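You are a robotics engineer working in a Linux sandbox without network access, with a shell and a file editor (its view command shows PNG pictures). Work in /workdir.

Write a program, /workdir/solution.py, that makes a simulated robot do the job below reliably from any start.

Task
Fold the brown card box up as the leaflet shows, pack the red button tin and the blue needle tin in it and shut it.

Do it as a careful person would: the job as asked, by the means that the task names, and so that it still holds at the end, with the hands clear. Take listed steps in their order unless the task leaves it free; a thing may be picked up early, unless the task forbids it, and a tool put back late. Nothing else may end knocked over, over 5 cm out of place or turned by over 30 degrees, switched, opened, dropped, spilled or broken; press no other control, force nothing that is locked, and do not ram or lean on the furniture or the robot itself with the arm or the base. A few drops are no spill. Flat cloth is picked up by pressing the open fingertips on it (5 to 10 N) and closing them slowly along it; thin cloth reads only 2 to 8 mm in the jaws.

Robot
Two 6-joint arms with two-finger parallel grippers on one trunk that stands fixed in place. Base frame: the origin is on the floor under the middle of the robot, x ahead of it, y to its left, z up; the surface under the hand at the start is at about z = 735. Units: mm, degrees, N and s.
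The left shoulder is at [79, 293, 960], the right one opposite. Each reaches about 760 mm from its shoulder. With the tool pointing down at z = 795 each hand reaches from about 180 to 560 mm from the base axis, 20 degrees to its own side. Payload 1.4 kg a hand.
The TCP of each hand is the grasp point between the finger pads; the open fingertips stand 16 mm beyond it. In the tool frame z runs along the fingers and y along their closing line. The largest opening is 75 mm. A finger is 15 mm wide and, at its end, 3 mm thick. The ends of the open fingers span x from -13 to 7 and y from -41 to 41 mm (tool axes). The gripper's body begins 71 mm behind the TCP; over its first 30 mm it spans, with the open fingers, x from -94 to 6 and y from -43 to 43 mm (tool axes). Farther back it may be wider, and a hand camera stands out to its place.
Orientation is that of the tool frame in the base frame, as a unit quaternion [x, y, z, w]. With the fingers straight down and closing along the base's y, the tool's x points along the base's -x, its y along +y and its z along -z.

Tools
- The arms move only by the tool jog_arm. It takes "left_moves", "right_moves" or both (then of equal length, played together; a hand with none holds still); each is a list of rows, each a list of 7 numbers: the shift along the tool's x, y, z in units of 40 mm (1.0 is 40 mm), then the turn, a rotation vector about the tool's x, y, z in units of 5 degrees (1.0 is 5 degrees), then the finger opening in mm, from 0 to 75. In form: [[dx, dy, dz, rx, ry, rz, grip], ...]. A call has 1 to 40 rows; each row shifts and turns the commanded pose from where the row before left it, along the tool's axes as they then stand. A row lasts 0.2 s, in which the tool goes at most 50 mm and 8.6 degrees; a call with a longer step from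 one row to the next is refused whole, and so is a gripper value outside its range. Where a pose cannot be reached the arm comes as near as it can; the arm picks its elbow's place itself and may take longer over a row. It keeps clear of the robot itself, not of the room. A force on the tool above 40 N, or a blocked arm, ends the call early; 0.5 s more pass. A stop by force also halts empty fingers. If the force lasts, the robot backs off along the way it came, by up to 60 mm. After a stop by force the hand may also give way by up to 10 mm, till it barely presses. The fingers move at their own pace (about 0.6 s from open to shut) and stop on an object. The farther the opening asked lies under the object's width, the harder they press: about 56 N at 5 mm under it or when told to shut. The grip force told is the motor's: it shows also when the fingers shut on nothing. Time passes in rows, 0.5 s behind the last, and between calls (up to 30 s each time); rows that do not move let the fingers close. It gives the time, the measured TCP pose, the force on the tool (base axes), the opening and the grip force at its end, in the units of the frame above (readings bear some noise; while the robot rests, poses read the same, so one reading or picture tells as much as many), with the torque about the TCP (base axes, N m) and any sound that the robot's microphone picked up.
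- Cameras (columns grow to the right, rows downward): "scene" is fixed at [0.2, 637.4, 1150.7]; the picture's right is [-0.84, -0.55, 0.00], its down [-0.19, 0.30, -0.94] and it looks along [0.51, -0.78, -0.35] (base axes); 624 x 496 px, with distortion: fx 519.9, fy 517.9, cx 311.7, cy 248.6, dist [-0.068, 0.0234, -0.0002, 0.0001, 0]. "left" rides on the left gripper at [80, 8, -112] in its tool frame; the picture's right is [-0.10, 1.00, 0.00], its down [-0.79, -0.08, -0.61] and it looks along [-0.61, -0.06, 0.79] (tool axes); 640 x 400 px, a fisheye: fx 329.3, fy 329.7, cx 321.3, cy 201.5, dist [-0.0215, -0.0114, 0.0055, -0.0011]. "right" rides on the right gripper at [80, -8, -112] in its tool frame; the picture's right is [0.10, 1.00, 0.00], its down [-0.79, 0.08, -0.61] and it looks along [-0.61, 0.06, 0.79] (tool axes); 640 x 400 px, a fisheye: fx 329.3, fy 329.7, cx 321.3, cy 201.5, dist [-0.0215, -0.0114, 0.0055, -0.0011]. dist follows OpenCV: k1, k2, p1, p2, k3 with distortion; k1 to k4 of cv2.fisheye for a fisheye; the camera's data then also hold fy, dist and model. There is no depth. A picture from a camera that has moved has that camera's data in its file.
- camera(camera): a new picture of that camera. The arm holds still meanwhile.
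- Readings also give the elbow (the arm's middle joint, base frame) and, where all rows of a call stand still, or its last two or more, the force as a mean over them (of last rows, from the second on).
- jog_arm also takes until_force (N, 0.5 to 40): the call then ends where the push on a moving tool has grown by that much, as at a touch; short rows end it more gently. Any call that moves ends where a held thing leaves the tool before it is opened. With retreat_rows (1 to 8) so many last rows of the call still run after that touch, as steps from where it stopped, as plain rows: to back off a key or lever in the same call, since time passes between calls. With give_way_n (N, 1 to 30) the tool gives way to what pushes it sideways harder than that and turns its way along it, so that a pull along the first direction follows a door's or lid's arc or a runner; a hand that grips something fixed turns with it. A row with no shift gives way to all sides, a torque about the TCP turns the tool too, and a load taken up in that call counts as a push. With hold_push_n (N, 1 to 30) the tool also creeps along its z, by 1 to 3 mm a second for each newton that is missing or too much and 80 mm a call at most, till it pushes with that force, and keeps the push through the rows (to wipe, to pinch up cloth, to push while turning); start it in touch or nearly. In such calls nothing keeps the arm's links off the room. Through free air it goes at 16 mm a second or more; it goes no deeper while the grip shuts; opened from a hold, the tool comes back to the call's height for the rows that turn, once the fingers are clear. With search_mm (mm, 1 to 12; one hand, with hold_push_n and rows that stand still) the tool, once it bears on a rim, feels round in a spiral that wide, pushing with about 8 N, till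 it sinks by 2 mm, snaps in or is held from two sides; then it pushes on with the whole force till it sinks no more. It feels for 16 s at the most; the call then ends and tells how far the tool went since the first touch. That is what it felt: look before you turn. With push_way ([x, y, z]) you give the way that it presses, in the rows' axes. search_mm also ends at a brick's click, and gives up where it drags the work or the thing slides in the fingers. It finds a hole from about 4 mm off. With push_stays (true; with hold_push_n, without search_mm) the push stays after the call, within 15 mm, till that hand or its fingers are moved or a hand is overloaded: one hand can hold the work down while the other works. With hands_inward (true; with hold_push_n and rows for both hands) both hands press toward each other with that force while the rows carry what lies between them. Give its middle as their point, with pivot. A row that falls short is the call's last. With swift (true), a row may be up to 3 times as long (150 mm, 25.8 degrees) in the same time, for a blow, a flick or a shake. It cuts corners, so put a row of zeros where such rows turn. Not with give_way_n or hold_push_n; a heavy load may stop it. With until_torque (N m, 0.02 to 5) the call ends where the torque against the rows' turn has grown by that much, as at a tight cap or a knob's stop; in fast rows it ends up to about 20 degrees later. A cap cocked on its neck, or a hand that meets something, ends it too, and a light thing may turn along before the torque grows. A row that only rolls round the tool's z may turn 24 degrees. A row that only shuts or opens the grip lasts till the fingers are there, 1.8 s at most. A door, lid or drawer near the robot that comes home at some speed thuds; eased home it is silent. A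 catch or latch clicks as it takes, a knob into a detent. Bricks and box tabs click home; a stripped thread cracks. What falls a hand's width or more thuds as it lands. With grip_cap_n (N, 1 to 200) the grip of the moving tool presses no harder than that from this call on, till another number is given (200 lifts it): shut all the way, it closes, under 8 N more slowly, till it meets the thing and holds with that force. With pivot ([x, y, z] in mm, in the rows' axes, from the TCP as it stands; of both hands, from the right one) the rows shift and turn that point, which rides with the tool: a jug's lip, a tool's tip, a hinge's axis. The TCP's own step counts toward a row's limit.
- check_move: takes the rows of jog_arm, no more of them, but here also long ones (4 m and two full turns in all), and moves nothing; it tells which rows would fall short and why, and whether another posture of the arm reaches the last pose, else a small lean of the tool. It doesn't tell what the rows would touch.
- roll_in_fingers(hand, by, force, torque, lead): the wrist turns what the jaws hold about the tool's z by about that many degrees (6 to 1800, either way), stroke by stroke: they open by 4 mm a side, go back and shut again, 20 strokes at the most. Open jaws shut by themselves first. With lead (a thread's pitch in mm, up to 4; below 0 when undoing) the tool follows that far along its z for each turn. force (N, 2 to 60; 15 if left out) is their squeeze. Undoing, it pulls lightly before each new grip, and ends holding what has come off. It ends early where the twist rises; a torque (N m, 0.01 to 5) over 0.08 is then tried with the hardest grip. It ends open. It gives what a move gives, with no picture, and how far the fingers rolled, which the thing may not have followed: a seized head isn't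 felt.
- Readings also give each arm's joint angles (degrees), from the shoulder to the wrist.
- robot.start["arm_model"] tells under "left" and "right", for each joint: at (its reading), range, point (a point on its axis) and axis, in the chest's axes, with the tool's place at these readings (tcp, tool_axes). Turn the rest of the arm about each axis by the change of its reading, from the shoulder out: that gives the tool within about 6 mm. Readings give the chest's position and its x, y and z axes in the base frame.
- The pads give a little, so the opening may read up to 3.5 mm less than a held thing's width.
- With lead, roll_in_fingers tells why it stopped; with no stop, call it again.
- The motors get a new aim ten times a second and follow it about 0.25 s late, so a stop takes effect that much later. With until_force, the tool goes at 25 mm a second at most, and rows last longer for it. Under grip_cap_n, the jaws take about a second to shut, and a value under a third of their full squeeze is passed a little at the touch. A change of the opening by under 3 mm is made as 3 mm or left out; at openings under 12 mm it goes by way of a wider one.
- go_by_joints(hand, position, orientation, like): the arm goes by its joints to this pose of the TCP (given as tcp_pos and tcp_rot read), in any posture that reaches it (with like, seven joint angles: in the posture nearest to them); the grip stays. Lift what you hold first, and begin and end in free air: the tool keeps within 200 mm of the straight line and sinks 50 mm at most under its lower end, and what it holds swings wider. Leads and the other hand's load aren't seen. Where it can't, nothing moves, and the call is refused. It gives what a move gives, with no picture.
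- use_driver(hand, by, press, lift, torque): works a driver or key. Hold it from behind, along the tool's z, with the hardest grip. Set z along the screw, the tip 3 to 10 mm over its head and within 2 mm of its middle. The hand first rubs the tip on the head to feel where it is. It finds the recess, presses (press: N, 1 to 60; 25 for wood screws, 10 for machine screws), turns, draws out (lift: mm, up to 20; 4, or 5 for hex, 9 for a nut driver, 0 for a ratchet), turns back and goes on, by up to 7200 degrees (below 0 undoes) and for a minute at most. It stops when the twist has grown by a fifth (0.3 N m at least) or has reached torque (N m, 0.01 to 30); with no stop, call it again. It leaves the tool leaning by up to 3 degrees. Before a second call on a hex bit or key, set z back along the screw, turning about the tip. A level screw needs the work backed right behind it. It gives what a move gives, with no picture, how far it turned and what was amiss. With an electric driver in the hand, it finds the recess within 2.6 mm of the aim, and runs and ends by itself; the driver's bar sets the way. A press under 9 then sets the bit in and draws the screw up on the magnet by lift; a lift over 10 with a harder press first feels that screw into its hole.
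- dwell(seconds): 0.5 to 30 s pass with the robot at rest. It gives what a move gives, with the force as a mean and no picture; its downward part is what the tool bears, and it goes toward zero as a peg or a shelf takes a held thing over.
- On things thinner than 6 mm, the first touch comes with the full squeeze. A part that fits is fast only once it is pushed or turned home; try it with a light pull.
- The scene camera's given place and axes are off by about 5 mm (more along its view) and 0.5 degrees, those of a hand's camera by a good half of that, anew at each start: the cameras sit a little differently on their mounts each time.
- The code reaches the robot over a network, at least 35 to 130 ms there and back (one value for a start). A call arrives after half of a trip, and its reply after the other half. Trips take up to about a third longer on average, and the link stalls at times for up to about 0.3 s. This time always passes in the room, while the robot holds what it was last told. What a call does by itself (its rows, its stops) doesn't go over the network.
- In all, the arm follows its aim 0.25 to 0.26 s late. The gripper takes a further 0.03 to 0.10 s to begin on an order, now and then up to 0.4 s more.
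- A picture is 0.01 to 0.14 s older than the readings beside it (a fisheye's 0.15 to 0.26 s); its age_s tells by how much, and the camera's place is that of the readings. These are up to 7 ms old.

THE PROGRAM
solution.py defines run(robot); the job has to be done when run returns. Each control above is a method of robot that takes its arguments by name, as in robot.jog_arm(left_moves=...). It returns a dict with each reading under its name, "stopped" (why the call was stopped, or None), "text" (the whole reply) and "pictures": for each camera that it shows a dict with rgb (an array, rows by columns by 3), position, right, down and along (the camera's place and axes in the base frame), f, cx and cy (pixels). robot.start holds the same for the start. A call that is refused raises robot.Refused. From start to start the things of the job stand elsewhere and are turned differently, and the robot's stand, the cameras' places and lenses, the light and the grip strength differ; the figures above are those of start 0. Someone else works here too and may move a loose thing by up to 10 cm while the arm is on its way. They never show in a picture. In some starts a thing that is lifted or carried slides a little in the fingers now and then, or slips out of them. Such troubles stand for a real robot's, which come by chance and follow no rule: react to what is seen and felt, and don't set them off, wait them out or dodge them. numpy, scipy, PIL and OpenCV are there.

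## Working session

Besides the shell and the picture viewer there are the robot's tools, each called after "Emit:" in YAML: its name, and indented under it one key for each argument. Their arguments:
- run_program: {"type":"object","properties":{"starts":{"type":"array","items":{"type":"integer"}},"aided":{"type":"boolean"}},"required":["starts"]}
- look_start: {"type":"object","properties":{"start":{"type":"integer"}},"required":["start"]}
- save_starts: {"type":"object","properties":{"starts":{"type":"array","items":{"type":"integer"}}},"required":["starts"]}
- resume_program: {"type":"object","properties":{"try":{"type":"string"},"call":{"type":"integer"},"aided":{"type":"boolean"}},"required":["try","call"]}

Start 0 reads:
clock: 0.0
left_tcp_pos: [354.7, 172.4, 948.0]
left_tcp_rot: [0.003, 1.0, -0.004, 0.001]
left_force: [-1.0, -0.5, 0.5]
left_torque: [-0.02, -0.02, -0.01]
left_gripper_width: 74.9
left_finger_force: 0.0
left_joint angles: [20.5, 19.8, 0.0, 88.6, 71.4, 89.5, 20.1]
left_elbow: [161.9, 261.9, 1208.0]
right_tcp_pos: [264.1, -458.9, 989.0]
right_tcp_rot: [0.003, 1.0, -0.003, -0.001]
right_force: [0.7, -0.6, 0.2]
right_torque: [0.05, 0.05, -0.01]
right_gripper_width: 74.9
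right_finger_force: 0.0
right_joint angles: [-32.4, 4.8, 0.0, 97.6, 77.6, 90.4, -32.1]
right_elbow: [95.0, -322.9, 1223.0]
chest position: [0.2, 0.0, 960.1]
chest axes: [[1.0, -0.0004, 0.0], [0.0004, 1.0, 0.0], [0.0, 0.0, 1.0]]
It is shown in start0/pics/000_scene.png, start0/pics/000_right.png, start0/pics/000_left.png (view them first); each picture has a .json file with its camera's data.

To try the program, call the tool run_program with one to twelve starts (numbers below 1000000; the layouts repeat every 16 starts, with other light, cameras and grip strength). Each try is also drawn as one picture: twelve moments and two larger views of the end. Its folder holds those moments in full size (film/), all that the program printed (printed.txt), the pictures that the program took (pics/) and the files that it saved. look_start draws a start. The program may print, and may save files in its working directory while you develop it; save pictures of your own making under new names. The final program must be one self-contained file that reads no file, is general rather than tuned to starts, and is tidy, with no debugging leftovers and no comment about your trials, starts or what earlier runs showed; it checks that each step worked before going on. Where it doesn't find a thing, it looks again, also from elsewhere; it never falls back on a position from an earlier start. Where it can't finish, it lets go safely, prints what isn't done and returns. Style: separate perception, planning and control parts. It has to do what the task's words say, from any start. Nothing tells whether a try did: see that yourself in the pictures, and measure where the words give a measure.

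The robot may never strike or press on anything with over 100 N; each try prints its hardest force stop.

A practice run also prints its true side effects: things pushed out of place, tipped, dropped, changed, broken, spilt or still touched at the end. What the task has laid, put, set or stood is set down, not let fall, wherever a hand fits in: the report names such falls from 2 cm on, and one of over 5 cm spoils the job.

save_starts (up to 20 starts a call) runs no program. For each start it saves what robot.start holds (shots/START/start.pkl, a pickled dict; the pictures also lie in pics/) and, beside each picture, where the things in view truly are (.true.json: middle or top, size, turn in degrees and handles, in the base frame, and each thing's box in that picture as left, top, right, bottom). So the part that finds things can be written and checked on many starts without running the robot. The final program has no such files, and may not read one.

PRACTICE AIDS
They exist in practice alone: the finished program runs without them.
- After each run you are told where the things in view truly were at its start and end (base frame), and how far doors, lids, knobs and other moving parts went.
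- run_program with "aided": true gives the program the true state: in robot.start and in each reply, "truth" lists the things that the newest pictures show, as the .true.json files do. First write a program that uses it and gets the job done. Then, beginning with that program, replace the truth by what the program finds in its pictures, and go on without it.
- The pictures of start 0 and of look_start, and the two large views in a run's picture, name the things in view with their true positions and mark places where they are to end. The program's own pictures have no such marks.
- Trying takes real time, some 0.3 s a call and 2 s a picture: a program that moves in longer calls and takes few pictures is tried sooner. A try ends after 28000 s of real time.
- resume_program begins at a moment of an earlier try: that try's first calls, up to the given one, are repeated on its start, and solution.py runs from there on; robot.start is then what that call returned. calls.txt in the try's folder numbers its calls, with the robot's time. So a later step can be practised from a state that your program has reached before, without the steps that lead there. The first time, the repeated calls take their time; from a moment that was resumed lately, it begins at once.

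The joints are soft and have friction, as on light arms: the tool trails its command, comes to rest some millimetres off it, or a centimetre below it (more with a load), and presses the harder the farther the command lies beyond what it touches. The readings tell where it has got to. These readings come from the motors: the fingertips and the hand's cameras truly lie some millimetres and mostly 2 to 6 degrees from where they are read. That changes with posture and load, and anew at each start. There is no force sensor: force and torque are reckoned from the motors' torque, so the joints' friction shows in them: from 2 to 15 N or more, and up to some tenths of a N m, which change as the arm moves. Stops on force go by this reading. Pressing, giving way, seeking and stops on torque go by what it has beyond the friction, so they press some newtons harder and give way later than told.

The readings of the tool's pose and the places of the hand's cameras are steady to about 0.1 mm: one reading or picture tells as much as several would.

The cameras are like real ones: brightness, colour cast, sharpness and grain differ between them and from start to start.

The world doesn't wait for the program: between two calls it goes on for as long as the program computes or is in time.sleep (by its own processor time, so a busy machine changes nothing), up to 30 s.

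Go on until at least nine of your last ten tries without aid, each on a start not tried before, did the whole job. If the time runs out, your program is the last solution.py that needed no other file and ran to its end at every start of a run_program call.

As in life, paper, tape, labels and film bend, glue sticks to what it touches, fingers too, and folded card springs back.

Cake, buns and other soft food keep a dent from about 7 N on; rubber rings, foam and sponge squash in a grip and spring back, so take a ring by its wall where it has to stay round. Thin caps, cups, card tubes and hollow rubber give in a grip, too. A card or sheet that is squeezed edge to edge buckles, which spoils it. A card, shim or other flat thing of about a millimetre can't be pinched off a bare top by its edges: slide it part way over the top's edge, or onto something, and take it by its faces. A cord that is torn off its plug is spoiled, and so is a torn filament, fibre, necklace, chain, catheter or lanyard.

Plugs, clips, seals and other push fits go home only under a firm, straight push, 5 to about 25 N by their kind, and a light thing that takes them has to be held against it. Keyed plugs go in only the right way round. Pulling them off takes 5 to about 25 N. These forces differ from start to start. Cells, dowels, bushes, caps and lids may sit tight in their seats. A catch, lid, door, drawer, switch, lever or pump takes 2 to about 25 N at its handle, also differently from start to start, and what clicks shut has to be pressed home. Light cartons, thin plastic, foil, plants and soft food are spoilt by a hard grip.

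```bash
cd /workdir; ls -laR . | head -50; cat start0/pics/*.json; nproc; free -g; python3 -V
```

```text
.:
total 16
drwxr-xr-x  4 agent agent 4096 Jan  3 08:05 .
drwxr-xr-x 22 root  root  4096 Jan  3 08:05 ..
drwxr-xr-x  2 agent agent 4096 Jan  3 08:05 pics
drwxr-xr-x  3 agent agent 4096 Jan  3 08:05 start0

./pics:
total 8
drwxr-xr-x 2 agent agent 4096 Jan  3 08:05 .
drwxr-xr-x 4 agent agent 4096 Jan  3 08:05 ..

./start0:
total 12
drwxr-xr-x 3 agent agent 4096 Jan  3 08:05 .
drwxr-xr-x 4 agent agent 4096 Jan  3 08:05 ..
drwxr-xr-x 2 agent agent 4096 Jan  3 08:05 pics

./start0/pics:
total 1148
drwxr-xr-x 2 agent agent   4096 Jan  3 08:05 .
drwxr-xr-x 3 agent agent   4096 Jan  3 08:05 ..
-rw-r--r-- 1 agent agent    276 Jan  1  1970 000_left.json
-rw-r--r-- 1 agent agent 330518 Jan  1  1970 000_left.png
-rw-r--r-- 1 agent agent    276 Jan  1  1970 000_right.json
-rw-r--r-- 1 agent agent 326214 Jan  1  1970 000_right.png
-rw-r--r-- 1 agent agent    272 Jan  1  1970 000_scene.json
-rw-r--r-- 1 agent agent 494586 Jan  1  1970 000_scene.png
{"position": [272.6, 183.3, 1058.5], "right": [0.1051, 0.9945, -0.0092], "down": [0.7852, -0.0773, 0.6145], "along": [0.6103, -0.0719, -0.7889], "f": 329.3, "cx": 321.3, "cy": 201.5, "fy": 329.7, "dist": [-0.0215, -0.0114, 0.0055, -0.0011], "model": "fisheye", "age_s": 0.205}{"position": [184.4, -466.9, 1100.2], "right": [-0.0911, 0.9958, -0.0065], "down": [0.7886, 0.0762, 0.6101], "along": [0.6081, 0.0504, -0.7923], "f": 329.3, "cx": 321.3, "cy": 201.5, "fy": 329.7, "dist": [-0.0215, -0.0114, 0.0055, -0.0011], "model": "fisheye", "age_s": 0.222}{"position": [0.2, 637.4, 1150.7], "right": [-0.8372, -0.5468, 0.0], "down": [-0.193, 0.2955, -0.9357], "along": [0.5116, -0.7834, -0.3529], "f": 519.9, "cx": 311.7, "cy": 248.6, "fy": 517.9, "dist":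 [-0.068, 0.0234, -0.0002, 0.0001, 0], "model": "radial", "age_s": 0.071}2
               total        used        free      shared  buff/cache   available
Mem:               3           0           3           0           0           3
Swap:              0           0           0
Python 3.13.15
```

View /workdir/start0/pics/000_scene.png

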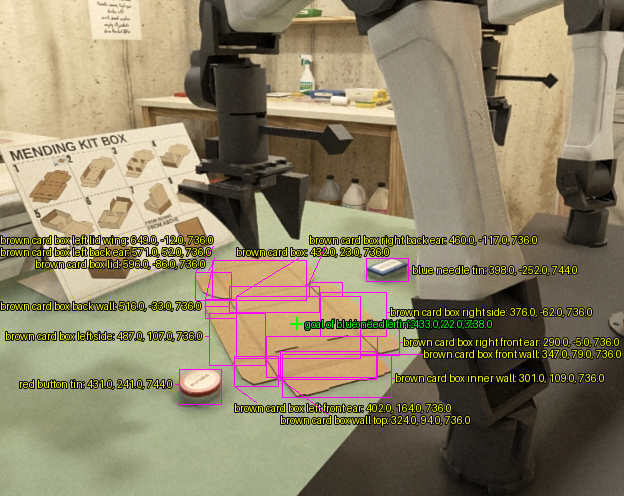

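View /workdir/start0/pics/000_left.png

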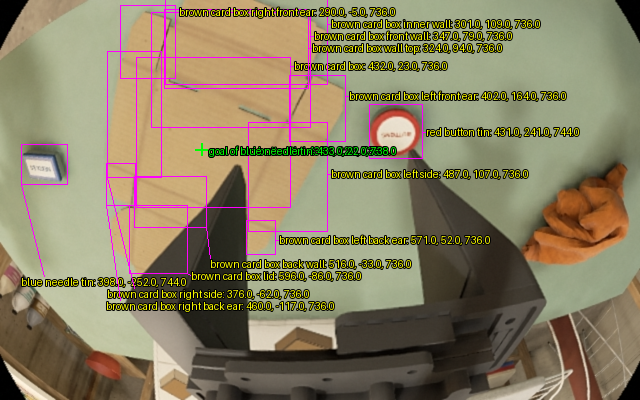

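View /workdir/start0/pics/000_right.png

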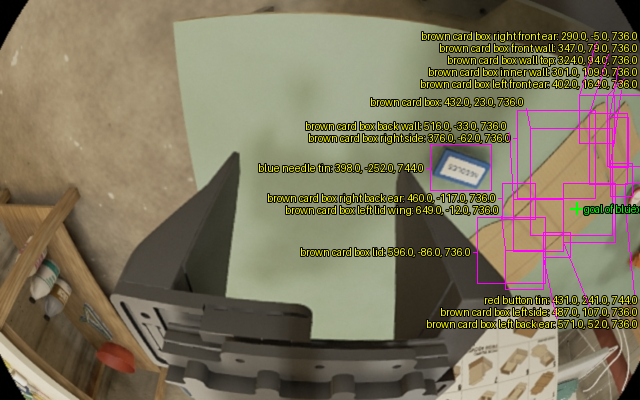

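Emit:
save_starts:
  starts: [0,1,2,3,4,5,6,7,8,9,10,11,12,13,14,15]

```text
shots/0: start.pkl, pics/000_scene.true.json, pics/000_right.true.json, pics/000_left.true.json
shots/1: start.pkl, pics/000_scene.true.json, pics/000_right.true.json, pics/000_left.true.json
shots/2: start.pkl, pics/000_scene.true.json, pics/000_right.true.json, pics/000_left.true.json
shots/3: start.pkl, pics/000_scene.true.json, pics/000_right.true.json, pics/000_left.true.json
shots/4: start.pkl, pics/000_scene.true.json, pics/000_right.true.json, pics/000_left.true.json
shots/5: start.pkl, pics/000_scene.true.json, pics/000_right.true.json, pics/000_left.true.json
shots/6: start.pkl, pics/000_scene.true.json, pics/000_right.true.json, pics/000_left.true.json
shots/7: start.pkl, pics/000_scene.true.json, pics/000_right.true.json, pics/000_left.true.json
shots/8: start.pkl, pics/000_scene.true.json, pics/000_right.true.json, pics/000_left.true.json
shots/9: start.pkl, pics/000_scene.true.json, pics/000_right.true.json, pics/000_left.true.json
shots/10: start.pkl, pics/000_scene.true.json, pics/000_right.true.json, pics/000_left.true.json
shots/11: start.pkl, pics/000_scene.true.json, pics/000_right.true.json, pics/000_left.true.json
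shots/12: start.pkl, pics/000_scene.true.json, pics/000_right.true.json, pics/000_left.true.json
shots/13: start.pkl, pics/000_scene.true.json, pics/000_right.true.json, pics/000_left.true.json
shots/14: start.pkl, pics/000_scene.true.json, pics/000_right.true.json, pics/000_left.true.json
shots/15: start.pkl, pics/000_scene.true.json, pics/000_right.true.json, pics/000_left.true.json
```

```bash
cd /workdir; ls -R shots/0; python3 -c "
import json,pickle
for c in ['scene']:
    d=json.load(open(f'shots/0/pics/000_{c}.true.json'))
    print(json.dumps(d,indent=None).replace('}, ','},\n'))
s=pickle.load(open('shots/0/start.pkl','rb'))
for k,v in s.items():
    if k!='pictures': print(k,v)
print({k:{kk:(vv if kk!='rgb' else vv.shape) for kk,vv in v.items()} for k,v in s['pictures'].items()})
"; pip list 2>/dev/null
```

```text
shots/0:
pics
start.pkl

shots/0/pics:
000_left.json
000_left.png
000_left.true.json
000_right.json
000_right.png
000_right.true.json
000_scene.json
000_scene.png
000_scene.true.json
{"time_s": 0.0, "things": [{"name": "brown card box", "centre": [432.0, 23.0, 736.0], "size": [153.0, 153.0, 3.0], "yaw": -123.0, "tilt": 0, "foot_top_z": [735.0, 738.0], "box": [236, 296, 360, 358]},
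{"name": "red button tin", "centre": [431.0, 241.0, 744.0], "size": [54.0, 54.0, 19.0], "yaw": -92.0, "tilt": 0, "foot_top_z": [735.0, 754.0], "box": [179, 369, 221, 404]},
{"name": "brown card box inside", "top": [433.0, 22.0, 738.0], "size": [126.0, 116.0], "yaw": -123.0},
{"name": "blue needle tin", "centre": [398.0, -252.0, 744.0], "size": [80.0, 44.0, 18.0], "yaw": -105.0, "tilt": 0, "foot_top_z": [735.0, 753.0], "box": [366, 258, 408, 281]},
{"name": "brown card box left front ear", "centre": [402.0, 164.0, 736.0], "handles": [[377.0, 168.0, 736.0]], "moves": "turns", "axis": [0.55, 0.83, 0.0], "pivot": [427.0, 148.0, 736.0], "now": -0.0, "shut_open": [90.0, 0.0], "box": [234, 356, 278, 386]},
{"name": "brown card box inner wall", "centre": [301.0, 109.0, 736.0], "handles": [[287.0, 118.0, 736.0]], "moves": "turns", "axis": [0.55, 0.83, 0.0], "pivot": [321.0, 96.0, 736.0], "now": 0.0, "shut_open": [90.0, 0.0], "box": [282, 354, 391, 397]},
{"name": "brown card box wall top", "centre": [324.0, 94.0, 736.0], "moves": "turns", "axis": [0.55, 0.83, 0.0], "pivot": [327.0, 92.0, 736.0], "now": -0.0, "shut_open": [90.0, 0.0], "box": [280, 351, 376, 379]},
{"name": "brown card box front wall", "centre": [347.0, 79.0, 736.0], "moves": "turns", "axis": [0.55, 0.83, 0.0], "pivot": [368.0, 65.0, 736.0], "now": -0.0, "shut_open": [90.0, 0.0], "box": [266, 336, 377, 377]},
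{"name": "brown card box left side", "centre": [487.0, 107.0, 736.0], "moves": "turns", "axis": [0.83, -0.55, 0.0], "pivot": [474.0, 87.0, 736.0], "now": -0.0, "shut_open": [90.0, 0.0], "box": [209, 313, 265, 365]},
{"name": "brown card box right front ear", "centre": [290.0, -5.0, 736.0], "handles": [[274.0, 11.0, 736.0]], "moves": "turns", "axis": [0.55, 0.83, 0.0], "pivot": [314.0, -22.0, 736.0], "now": -0.0, "shut_open": [90.0, 0.0], "box": [360, 328, 399, 355]},
{"name": "brown card box right side", "centre": [376.0, -62.0, 736.0], "moves": "turns", "axis": [-0.83, 0.55, 0.0], "pivot": [389.0, -41.0, 736.0], "now": -0.0, "shut_open": [90.0, 0.0], "box": [320, 292, 386, 336]},
{"name": "brown card box left back ear", "centre": [571.0, 52.0, 736.0], "handles": [[583.0, 32.0, 736.0]], "moves": "turns", "axis": [-0.55, -0.83, 0.0], "pivot": [549.0, 67.0, 736.0], "now": 0.0, "shut_open": [90.0, 0.0], "box": [205, 299, 236, 318]},
{"name": "brown card box back wall", "centre": [516.0, -33.0, 736.0], "moves": "turns", "axis": [-0.55, -0.83, 0.0], "pivot": [496.0, -19.0, 736.0], "now": -0.0, "shut_open": [90.0, 0.0], "box": [229, 286, 319, 312]},
{"name": "brown card box right back ear", "centre": [460.0, -117.0, 736.0], "handles": [[480.0, -125.0, 736.0]], "moves": "turns", "axis": [-0.55, -0.83, 0.0], "pivot": [437.0, -102.0, 736.0], "now": 0.0, "shut_open": [90.0, 0.0], "box": [309, 282, 342, 296]},
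{"name": "brown card box left lid wing", "centre": [649.0, -12.0, 736.0], "handles": [[666.0, -6.0, 736.0]], "moves": "turns", "axis": [0.83, -0.55, 0.0], "pivot": [636.0, -26.0, 736.0], "now": 0.0, "shut_open": [90.0, 0.0], "box": [195, 272, 231, 300]},
{"name": "brown card box lid", "centre": [596.0, -86.0, 736.0], "moves": "turns", "axis": [-0.55, -0.83, 0.0], "pivot": [536.0, -46.0, 736.0], "now": 0.0, "shut_open": [90.0, 0.0], "box": [212, 260, 306, 300]}]}
stopped None
text clock: 0.0
left_tcp_pos: [354.7, 172.4, 948.0]
left_tcp_rot: [0.003, 1.0, -0.004, 0.001]
left_force: [-1.0, -0.5, 0.5]
left_torque: [-0.02, -0.02, -0.01]
left_gripper_width: 74.9
left_finger_force: 0.0
left_joint angles: [20.5, 19.8, 0.0, 88.6, 71.4, 89.5, 20.1]
left_elbow: [161.9, 261.9, 1208.0]
right_tcp_pos: [264.1, -458.9, 989.0]
right_tcp_rot: [0.003, 1.0, -0.003, -0.001]
right_force: [0.7, -0.6, 0.2]
right_torque: [0.05, 0.05, -0.01]
right_gripper_width: 74.9
right_finger_force: 0.0
right_joint angles: [-32.4, 4.8, 0.0, 97.6, 77.6, 90.4, -32.1]
right_elbow: [95.0, -322.9, 1223.0]
chest position: [0.2, 0.0, 960.1]
chest axes: [[1.0, -0.0004, 0.0], [0.0004, 1.0, 0.0], [0.0, 0.0, 1.0]]
clock 0.0
left_tcp_pos [354.7, 172.4, 948.0]
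left_tcp_rot [0.003, 1.0, -0.004, 0.001]
left_force [-1.0, -0.5, 0.5]
left_torque [-0.02, -0.02, -0.01]
left_gripper_width 74.9
left_finger_force 0.0
left_joint angles [20.5, 19.8, 0.0, 88.6, 71.4, 89.5, 20.1]
left_elbow [161.9, 261.9, 1208.0]
right_tcp_pos [264.1, -458.9, 989.0]
right_tcp_rot [0.003, 1.0, -0.003, -0.001]
right_force [0.7, -0.6, 0.2]
right_torque [0.05, 0.05, -0.01]
right_gripper_width 74.9
right_finger_force 0.0
right_joint angles [-32.4, 4.8, 0.0, 97.6, 77.6, 90.4, -32.1]
right_elbow [95.0, -322.9, 1223.0]
chest position [0.2, 0.0, 960.1]
chest axes [[1.0, -0.0004, 0.0], [0.0004, 1.0, 0.0], [0.0, 0.0, 1.0]]
arm_model {'left': {'at': [20.46, 19.76, 0.01, 88.58, 71.4, 89.54, 20.07], 'range': [[-148.0, 173.0], [-88.0, 118.0], [0.0, 0.0], [2.0, 175.0], [-88.0, 88.0], [2.0, 178.0], [-118.0, 118.0]], 'point': [[60.0, 300.0, -40.9], [78.7, 293.0, 0.0], [78.7, 293.0, 0.0], [162.4, 261.8, 248.4], [397.9, 173.9, 228.3], [435.3, 160.0, 154.5], [398.3, 173.5, 119.0]], 'axis': [[0.0, 0.0, -1.0], [0.3496, 0.9369, 0.0], [0.0, 0.0, 0.0], [0.3496, 0.9369, 0.0], [0.3496, 0.9369, 0.0], [0.9369, -0.3495, 0.0045], [-0.0014, 0.0091, 1.0]], 'slides': [False, False, False, False, False, False, False], 'tcp': [354.5, 172.6, -12.1], 'tool_axes': [[-1.0, 0.0068, -0.0015], [0.0068, 0.9999, -0.0091], [0.0014, -0.0091, -1.0]]}, 'right': {'at': [-32.4, 4.81, 0.0, 97.56, 77.55, 90.39, -32.09], 'range': [[-148.0, 173.0], [-88.0, 118.0], [0.0, 0.0], [2.0, 175.0], [-88.0, 88.0], [2.0, 178.0], [-118.0, 118.0]], 'point': [[60.0, -300.0, -40.9], [76.9, -310.7, 0.0], [76.9, -310.7, 0.0], [95.6, -322.6, 263.1], [308.5, -457.7, 269.2], [341.9, -478.9, 195.3], [308.5, -458.0, 159.9]], 'axis': [[0.0, 0.0, 1.0], [0.5359, 0.8443, 0.0], [0.0, 0.0, 0.0], [0.5359, 0.8443, 0.0], [0.5359, 0.8443, 0.0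], [-0.8443, 0.5359, -0.0014], [-0.0024, -0.0065, -1.0]], 'slides': [False, False, False, False, False, False, False], 'tcp': [264.2, -458.6, 29.0], 'tool_axes': [[-1.0, 0.0055, 0.0024], [0.0055, 1.0, -0.0065], [-0.0024, -0.0065, -1.0]]}}
{'scene': {'position': array([2.0000e-01, 6.3740e+02, 1.1507e+03]), 'right': array([-0.8372, -0.5468,  0.    ]), 'down': array([-0.193 ,  0.2955, -0.9357]), 'along': array([ 0.5116, -0.7834, -0.3529]), 'f': 519.9, 'cx': 311.7, 'cy': 248.6, 'fy': 517.9, 'dist': array([-0.068 ,  0.0234, -0.0002,  0.0001,  0.    ]), 'model': 'radial', 'age_s': 0.071, 'rgb': (496, 624, 3)}, 'right': {'position': array([ 184.4, -466.9, 1100.2]), 'right': array([-0.0911,  0.9958, -0.0065]), 'down': array([0.7886, 0.0762, 0.6101]), 'along': array([ 0.6081,  0.0504, -0.7923]), 'f': 329.3, 'cx': 321.3, 'cy': 201.5, 'fy': 329.7, 'dist': array([-0.0215, -0.0114,  0.0055, -0.0011]), 'model': 'fisheye', 'age_s': 0.222, 'rgb': (400, 640, 3)}, 'left': {'position': array([ 272.6,  183.3, 1058.5]), 'right': array([ 0.1051,  0.9945, -0.0092]), 'down': array([ 0.7852, -0.0773,  0.6145]), 'along': array([ 0.6103, -0.0719, -0.7889]), 'f': 329.3, 'cx': 321.3, 'cy': 201.5, 'fy': 329.7, 'dist': array([-0.0215, -0.0114,  0.0055, -0.0011]), 'model': 'fisheye', 'age_s': 0.205, 'rgb': (400, 640, 3)}}
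```

```bash
cd /workdir; mkdir -p v; python3 -c "
from PIL import Image
im=Image.open('shots/0/pics/000_scene.png')
im.crop((0,110,250,300)).resize((1500,1140),Image.LANCZOS).save('v/leaf0.png')
W=Image.new('RGB',(624*4//1,496*4//1))
for i in range(16):
    W.paste(Image.open(f'shots/{i}/pics/000_scene.png'),(624*(i%4),496*(i//4)))
W.resize((1872,1488),Image.LANCZOS).save('v/all.png')
"
```

```text
(no output)
```

View /workdir/v/leaf0.png

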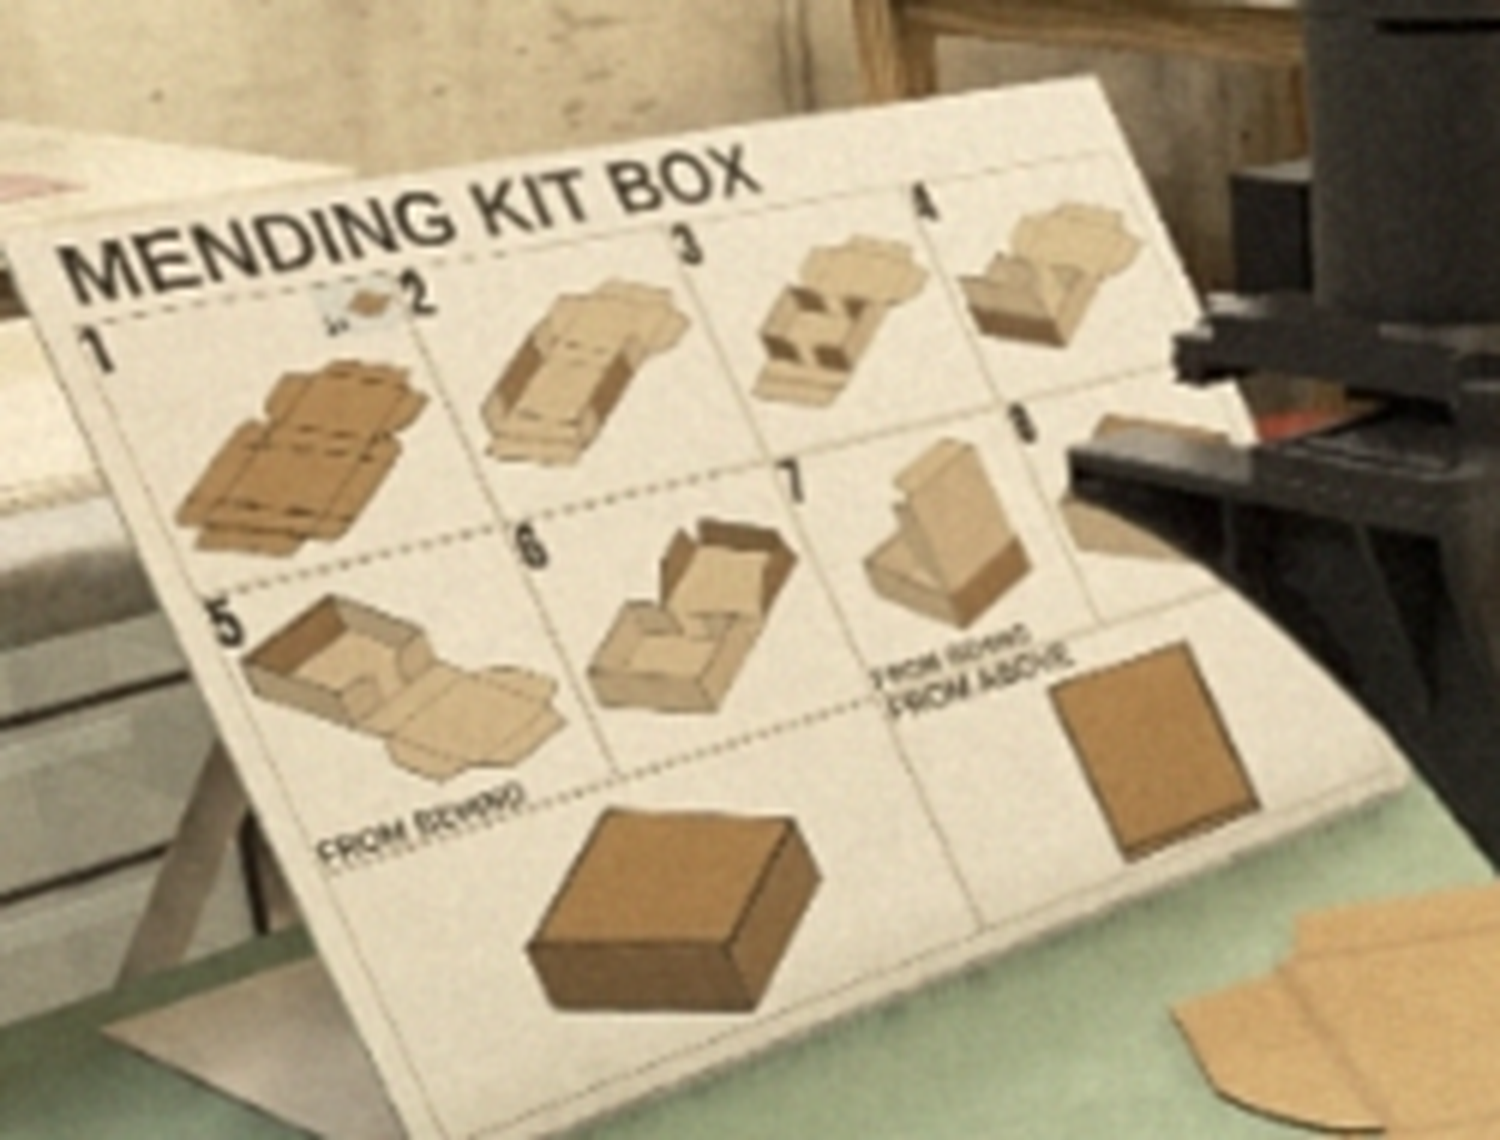

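View /workdir/v/all.png

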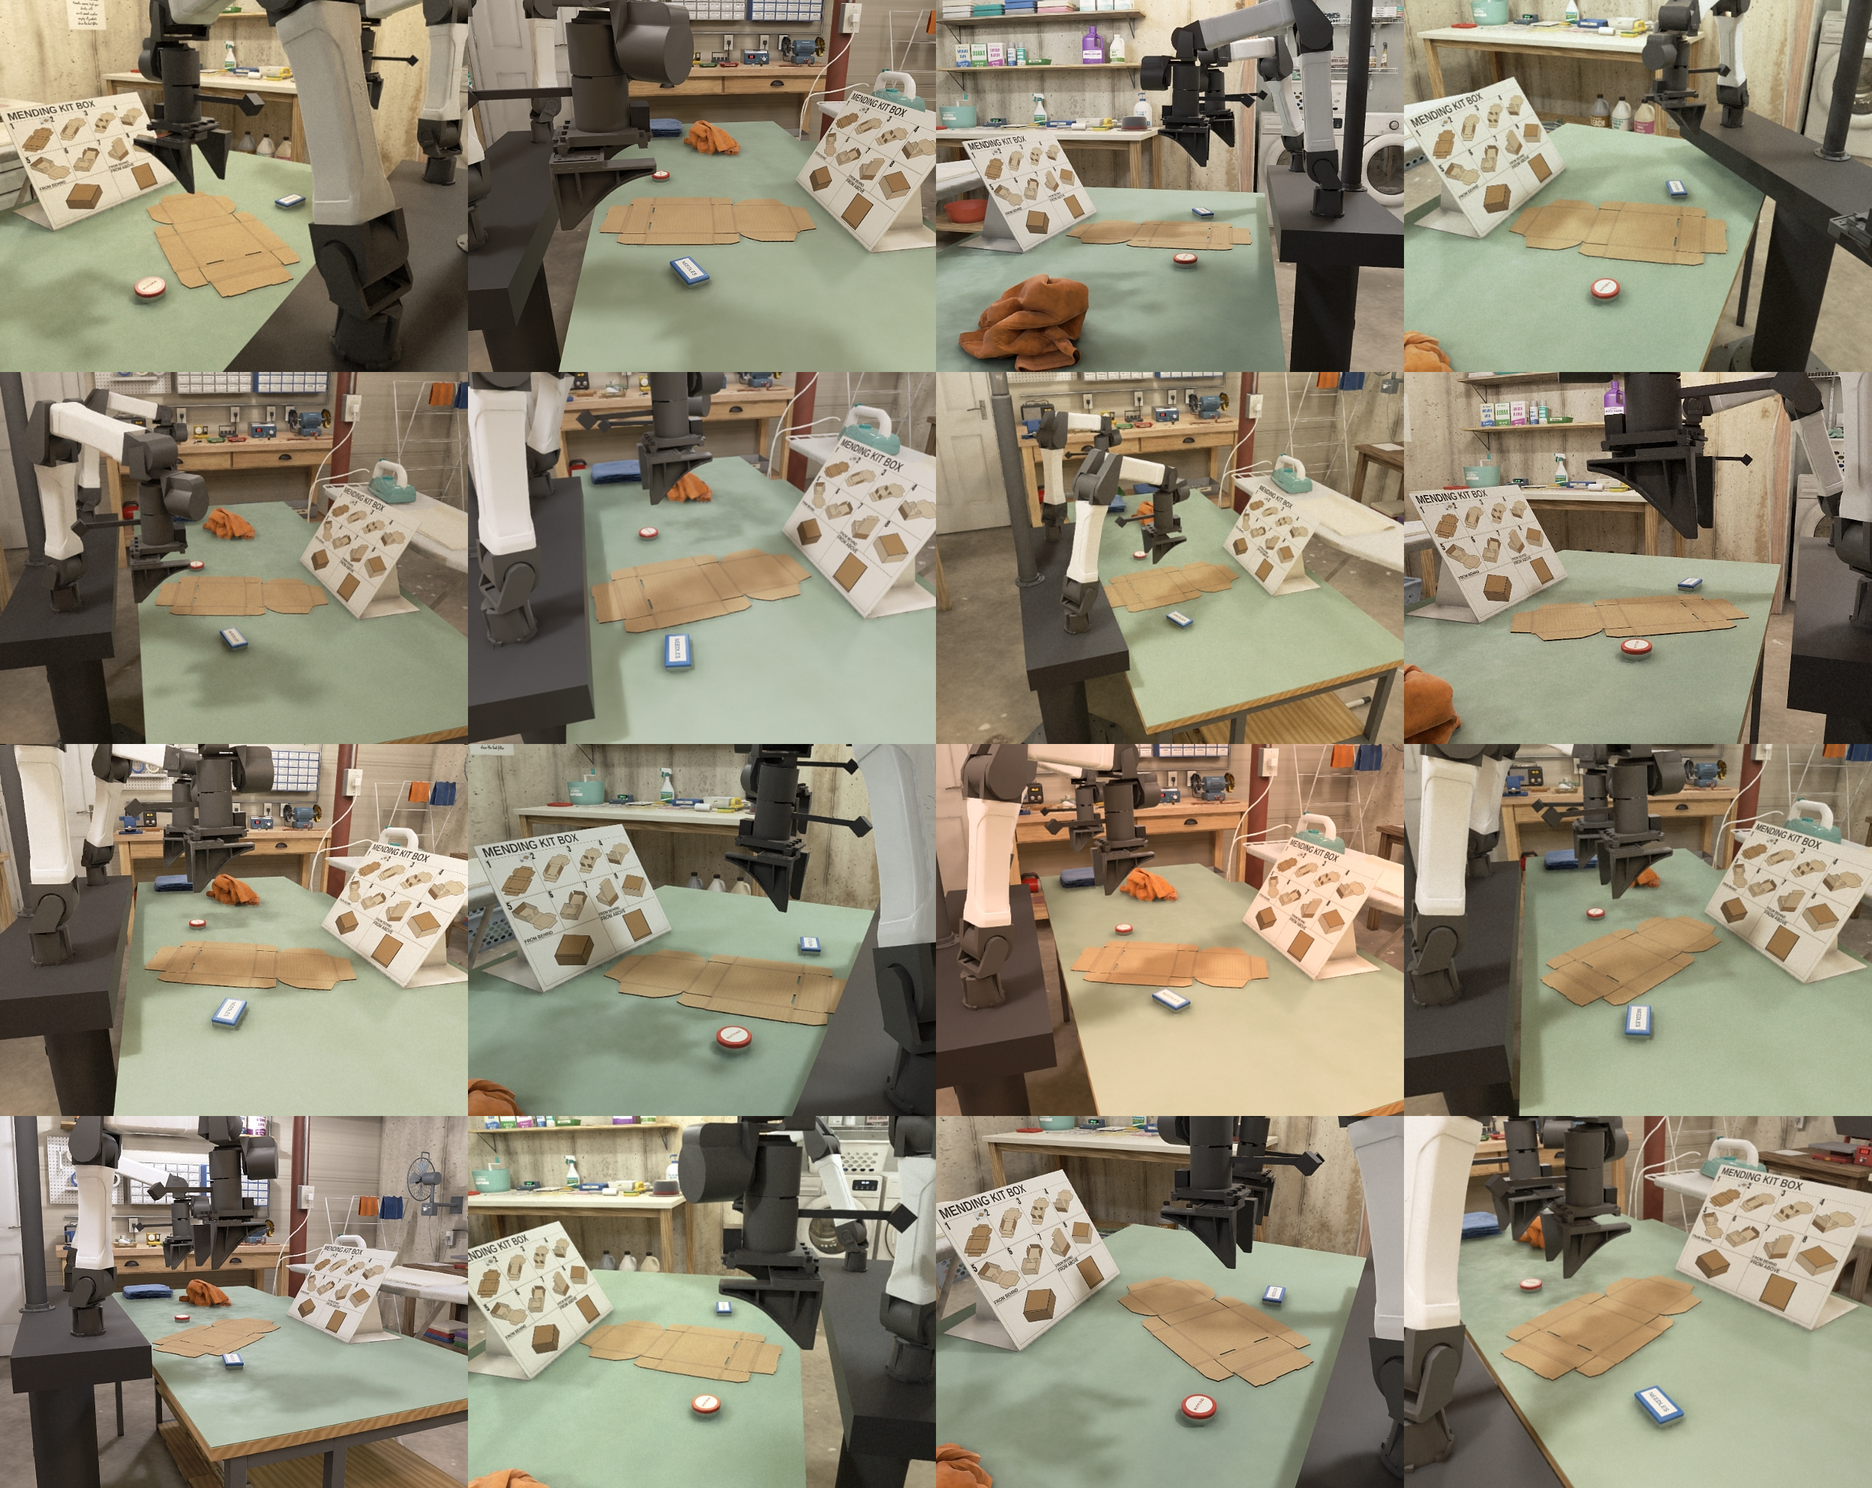

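```bash
cd /workdir; cat > tools_geo.py <<'E'
import json,pickle,numpy as np
from collections import defaultdict
loc=defaultdict(list)
for i in range(16):
    th={}
    for c in ['scene','left','right']:
        for t in json.load(open(f'shots/{i}/pics/000_{c}.true.json'))['things']: th[t['name']]=t
    b=th['brown card box']
    s=pickle.load(open(f'shots/{i}/start.pkl','rb'))
    print(i,b['centre'],b['size'],b['yaw']+90,'red',th['red button tin']['centre'],th['red button tin']['size'],'blue',th['blue needle tin']['centre'],th['blue needle tin']['size'],th['blue needle tin']['yaw'],th['brown card box inside']['size'],'chest',s['chest position'],'cam',s['pictures']['scene']['position'].round(), s['pictures']['scene']['rgb'].shape, s['pictures']['scene']['f'],s['pictures']['left']['f'])
    a=np.radians(b['yaw']+90);R=np.array([[np.cos(a),np.sin(a),0],[-np.sin(a),np.cos(a),0],[0,0,1]])
    for n,t in th.items():
        if 'pivot' in t:
            h=R@(np.array(t['handles'][0])-b['centre']) if 'handles' in t else np.zeros(3)
            loc[n].append(np.r_[R@(np.array(t['centre'])-b['centre']),R@(np.array(t['pivot'])-b['centre']),R@np.array(t['axis']),h,t['shut_open'],t['now']])
        elif 'brown' not in n and 'tin' not in n: print('   ',n,t.get('centre'),t.get('size'))
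np.set_printoptions(suppress=True,linewidth=200,precision=1)
for n,v in loc.items():
    v=np.array(v);print(n[15:].ljust(18),len(v),v.mean(0),v.std(0)[:6].max().round(1))
E
python3 tools_geo.py; python3 -c "import mujoco" ; python3 -c "import cv2,scipy,numpy;print(cv2.__version__,scipy.__version__,numpy.__version__)"; python3 -c "import matplotlib"; which gcc g++ cc
```

```text
0 [432.0, 23.0, 736.0] [153.0, 153.0, 3.0] -33.0 red [431.0, 241.0, 744.0] [54.0, 54.0, 19.0] blue [398.0, -252.0, 744.0] [80.0, 44.0, 18.0] -105.0 [126.0, 116.0] chest [0.2, 0.0, 960.1] cam [   0.  637. 1151.] (496, 624, 3) 519.9 329.3
1 [425.0, -14.0, 736.0] [153.0, 153.0, 3.0] -8.0 red [391.0, 259.0, 744.0] [54.0, 54.0, 19.0] blue [417.0, -256.0, 744.0] [80.0, 44.0, 18.0] -70.0 [126.0, 116.0] chest [-0.1, 0.0, 960.0] cam [ 338. -908. 1174.] (496, 624, 3) 552.5 329.3
    small orange t-shirt [601.0, 568.0, 766.0] None
    small folded t-shirt [408.0, 827.0, 766.0] [189.0, 229.0, 21.0]
2 [399.0, 91.0, 736.0] [153.0, 153.0, 3.0] 3.0 red [358.0, 321.0, 744.0] [54.0, 54.0, 19.0] blue [367.0, -118.0, 744.0] [80.0, 44.0, 18.0] -61.0 [126.0, 116.0] chest [0.1, 0.1, 959.9] cam [ 222. 1270. 1093.] (496, 624, 3) 612.2 329.3
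3 [453.0, -28.0, 736.0] [153.0, 153.0, 3.0] -31.0 red [614.0, 155.0, 744.0] [54.0, 54.0, 19.0] blue [301.0, -177.0, 744.0] [80.0, 44.0, 18.0] -105.0 [126.0, 116.0] chest [0.1, -0.1, 959.9] cam [ 818.  802. 1284.] (496, 624, 3) 612.2 329.3
4 [455.0, -79.0, 736.0] [153.0, 153.0, 3.0] -13.0 red [413.0, 127.0, 744.0] [54.0, 54.0, 19.0] blue [439.0, -339.0, 744.0] [80.0, 44.0, 18.0] -79.0 [126.0, 116.0] chest [-0.2, 0.2, 960.1] cam [  239. -1266.  1342.] (496, 624, 3) 612.2 329.3
    small orange t-shirt [601.0, 468.0, 766.0] None
    small folded t-shirt [407.0, 730.0, 745.0] [189.0, 229.0, 21.0]
5 [351.0, -72.0, 736.0] [153.0, 153.0, 3.0] 3.0 red [330.0, 204.0, 744.0] [54.0, 54.0, 19.0] blue [306.0, -283.0, 744.0] [80.0, 44.0, 18.0] -101.0 [126.0, 116.0] chest [0.0, -0.0, 959.9] cam [ 208. -810. 1239.] (496, 624, 3) 541.8 329.3
6 [367.0, 34.0, 736.0] [153.0, 153.0, 3.0] 4.0 red [380.0, 276.0, 744.0] [54.0, 54.0, 19.0] blue [378.0, -196.0, 744.0] [80.0, 44.0, 18.0] -66.0 [126.0, 116.0] chest [-0.0, -0.1, 959.9] cam [  -24. -1316.  1556.] (496, 624, 3) 612.2 329.3
7 [444.0, -2.0, 736.0] [153.0, 153.0, 3.0] 31.0 red [414.0, 222.0, 744.0] [54.0, 54.0, 19.0] blue [429.0, -236.0, 744.0] [80.0, 44.0, 18.0] -95.0 [126.0, 116.0] chest [0.0, -0.0, 960.2] cam [ 163.  923. 1050.] (496, 624, 3) 612.2 329.3
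8 [396.0, -109.0, 736.0] [153.0, 153.0, 3.0] -20.0 red [364.0, 161.0, 744.0] [54.0, 54.0, 19.0] blue [358.0, -352.0, 744.0] [80.0, 44.0, 18.0] -121.0 [126.0, 116.0] chest [0.0, 0.1, 960.0] cam [ 240. -922. 1111.] (496, 624, 3) 489.2 329.3
9 [343.0, -89.0, 736.0] [153.0, 153.0, 3.0] 8.0 red [312.0, 124.0, 744.0] [54.0, 54.0, 19.0] blue [298.0, -319.0, 744.0] [80.0, 44.0, 18.0] -74.0 [126.0, 116.0] chest [-0.0, 0.1, 959.9] cam [ 108.  677. 1131.] (496, 624, 3) 612.2 329.3
10 [426.0, 3.0, 736.0] [153.0, 153.0, 3.0] -26.0 red [418.0, 220.0, 744.0] [54.0, 54.0, 19.0] blue [421.0, -219.0, 744.0] [80.0, 44.0, 18.0] -66.0 [126.0, 116.0] chest [0.1, 0.0, 960.0] cam [  149. -1039.  1252.] (496, 624, 3) 612.2 329.3
    small orange t-shirt [601.0, 568.0, 766.0] None
    small folded t-shirt [407.0, 830.0, 745.0] [189.0, 229.0, 21.0]
11 [392.0, -56.0, 736.0] [153.0, 153.0, 3.0] 33.0 red [370.0, 209.0, 744.0] [54.0, 54.0, 19.0] blue [372.0, -290.0, 744.0] [80.0, 44.0, 18.0] -107.0 [126.0, 116.0] chest [-0.1, 0.1, 960.0] cam [ 227. -838. 1202.] (496, 624, 3) 528.3 329.3
12 [427.0, 3.0, 736.0] [153.0, 153.0, 3.0] 37.0 red [410.0, 262.0, 744.0] [54.0, 54.0, 19.0] blue [398.0, -246.0, 744.0] [80.0, 44.0, 18.0] -104.0 [126.0, 116.0] chest [-0.2, -0.0, 959.9] cam [   -8. -1255.  1095.] (496, 624, 3) 612.2 329.3
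13 [445.0, 45.0, 736.0] [153.0, 153.0, 3.0] -6.0 red [393.0, 287.0, 744.0] [54.0, 54.0, 19.0] blue [432.0, -208.0, 744.0] [80.0, 44.0, 18.0] -80.0 [126.0, 116.0] chest [-0.0, -0.1, 960.1] cam [ 278.  923. 1188.] (496, 624, 3) 555.2 329.3
14 [400.0, -67.0, 736.0] [153.0, 153.0, 3.0] -31.0 red [341.0, 190.0, 744.0] [54.0, 54.0, 19.0] blue [346.0, -268.0, 744.0] [80.0, 44.0, 18.0] -83.0 [126.0, 116.0] chest [0.1, 0.0, 960.1] cam [ 132.  711. 1197.] (496, 624, 3) 612.2 329.3
15 [436.0, 18.0, 736.0] [153.0, 153.0, 3.0] 19.0 red [403.0, 270.0, 744.0] [54.0, 54.0, 19.0] blue [393.0, -268.0, 744.0] [80.0, 44.0, 18.0] -95.0 [126.0, 116.0] chest [-0.0, 0.1, 960.0] cam [  44. -722. 1207.] (496, 624, 3) 612.2 329.3
left front ear     14 [-102.6  101.2    0.   -73.3  101.9    0.     0.     1.     0.  -125.4   91.2    0.    90.     0.     0. ] 0.7
inner wall         13 [-156.9    0.1    0.  -132.7    0.1    0.    -0.     1.     0.  -172.9   -0.1    0.    90.     0.     0. ] 0.8
wall top           13 [-129.3    0.1    0.  -125.7   -0.1    0.    -0.     1.     0.     0.     0.     0.    90.     0.     0. ] 0.7
front wall         13 [-101.5   -0.1    0.   -76.6    0.     0.    -0.     1.     0.     0.     0.     0.    90.     0.     0. ] 0.6
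left side          13 [ -0.2 101.1   0.   -0.2  76.5   0.    1.    0.    0.    0.    0.    0.   90.    0.    0. ] 0.6
right front ear    14 [-102.8 -101.1    0.   -73.3 -101.8    0.    -0.     1.     0.  -125.4  -96.8    0.    90.     0.     0. ] 0.8
right side         13 [  -0.1 -101.1    0.    -0.3  -76.5    0.    -1.    -0.     0.     0.     0.     0.    90.     0.     0. ] 0.8
left back ear      12 [100.4 100.9   0.   73.  101.8   0.   -0.   -1.    0.  121.6  91.2   0.   90.    0.    0. ] 0.8
back wall          13 [101.2   0.1   0.   76.4   0.2   0.    0.   -1.    0.    0.    0.    0.   90.    0.    0. ] 0.7
right back ear     13 [ 100.6 -100.7    0.    73.1 -101.7    0.     0.    -1.     0.   121.6  -96.8    0.    90.     0.     0. ] 0.8
left lid wing      7 [200.4  90.4   0.  197.2  71.4   0.    1.   -0.    0.  211.7 104.7   0.   90.    0.    0. ] 1.3
lid                12 [197.   -0.    0.  125.4  -0.    0.   -0.   -1.    0.    0.    0.    0.   90.    0.    0. ] 1.2
right lid wing     6 [ 200.6  -90.3    0.   197.6  -71.3    0.    -1.    -0.     0.   211.8 -104.3    0.    90.     0.     0. ] 0.9
lid flap           1 [289.    1.3   0.  269.    1.4   0.   -0.   -1.    0.  301.8   1.7   0.   90.    0.    0. ] 0.0
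4.12.0 1.16.1 2.3.5Traceback (most recent call last):
  File "<string>", line 1, in <module>
    import matplotlib
ModuleNotFoundError: No module named 'matplotlib'
which: no gcc in (/usr/local/sbin:/usr/local/bin:/usr/sbin:/usr/bin:/sbin:/bin)
which: no g++ in (/usr/local/sbin:/usr/local/bin:/usr/sbin:/usr/bin:/sbin:/bin)
which: no cc in (/usr/local/sbin:/usr/local/bin:/usr/sbin:/usr/bin:/sbin:/bin)
```

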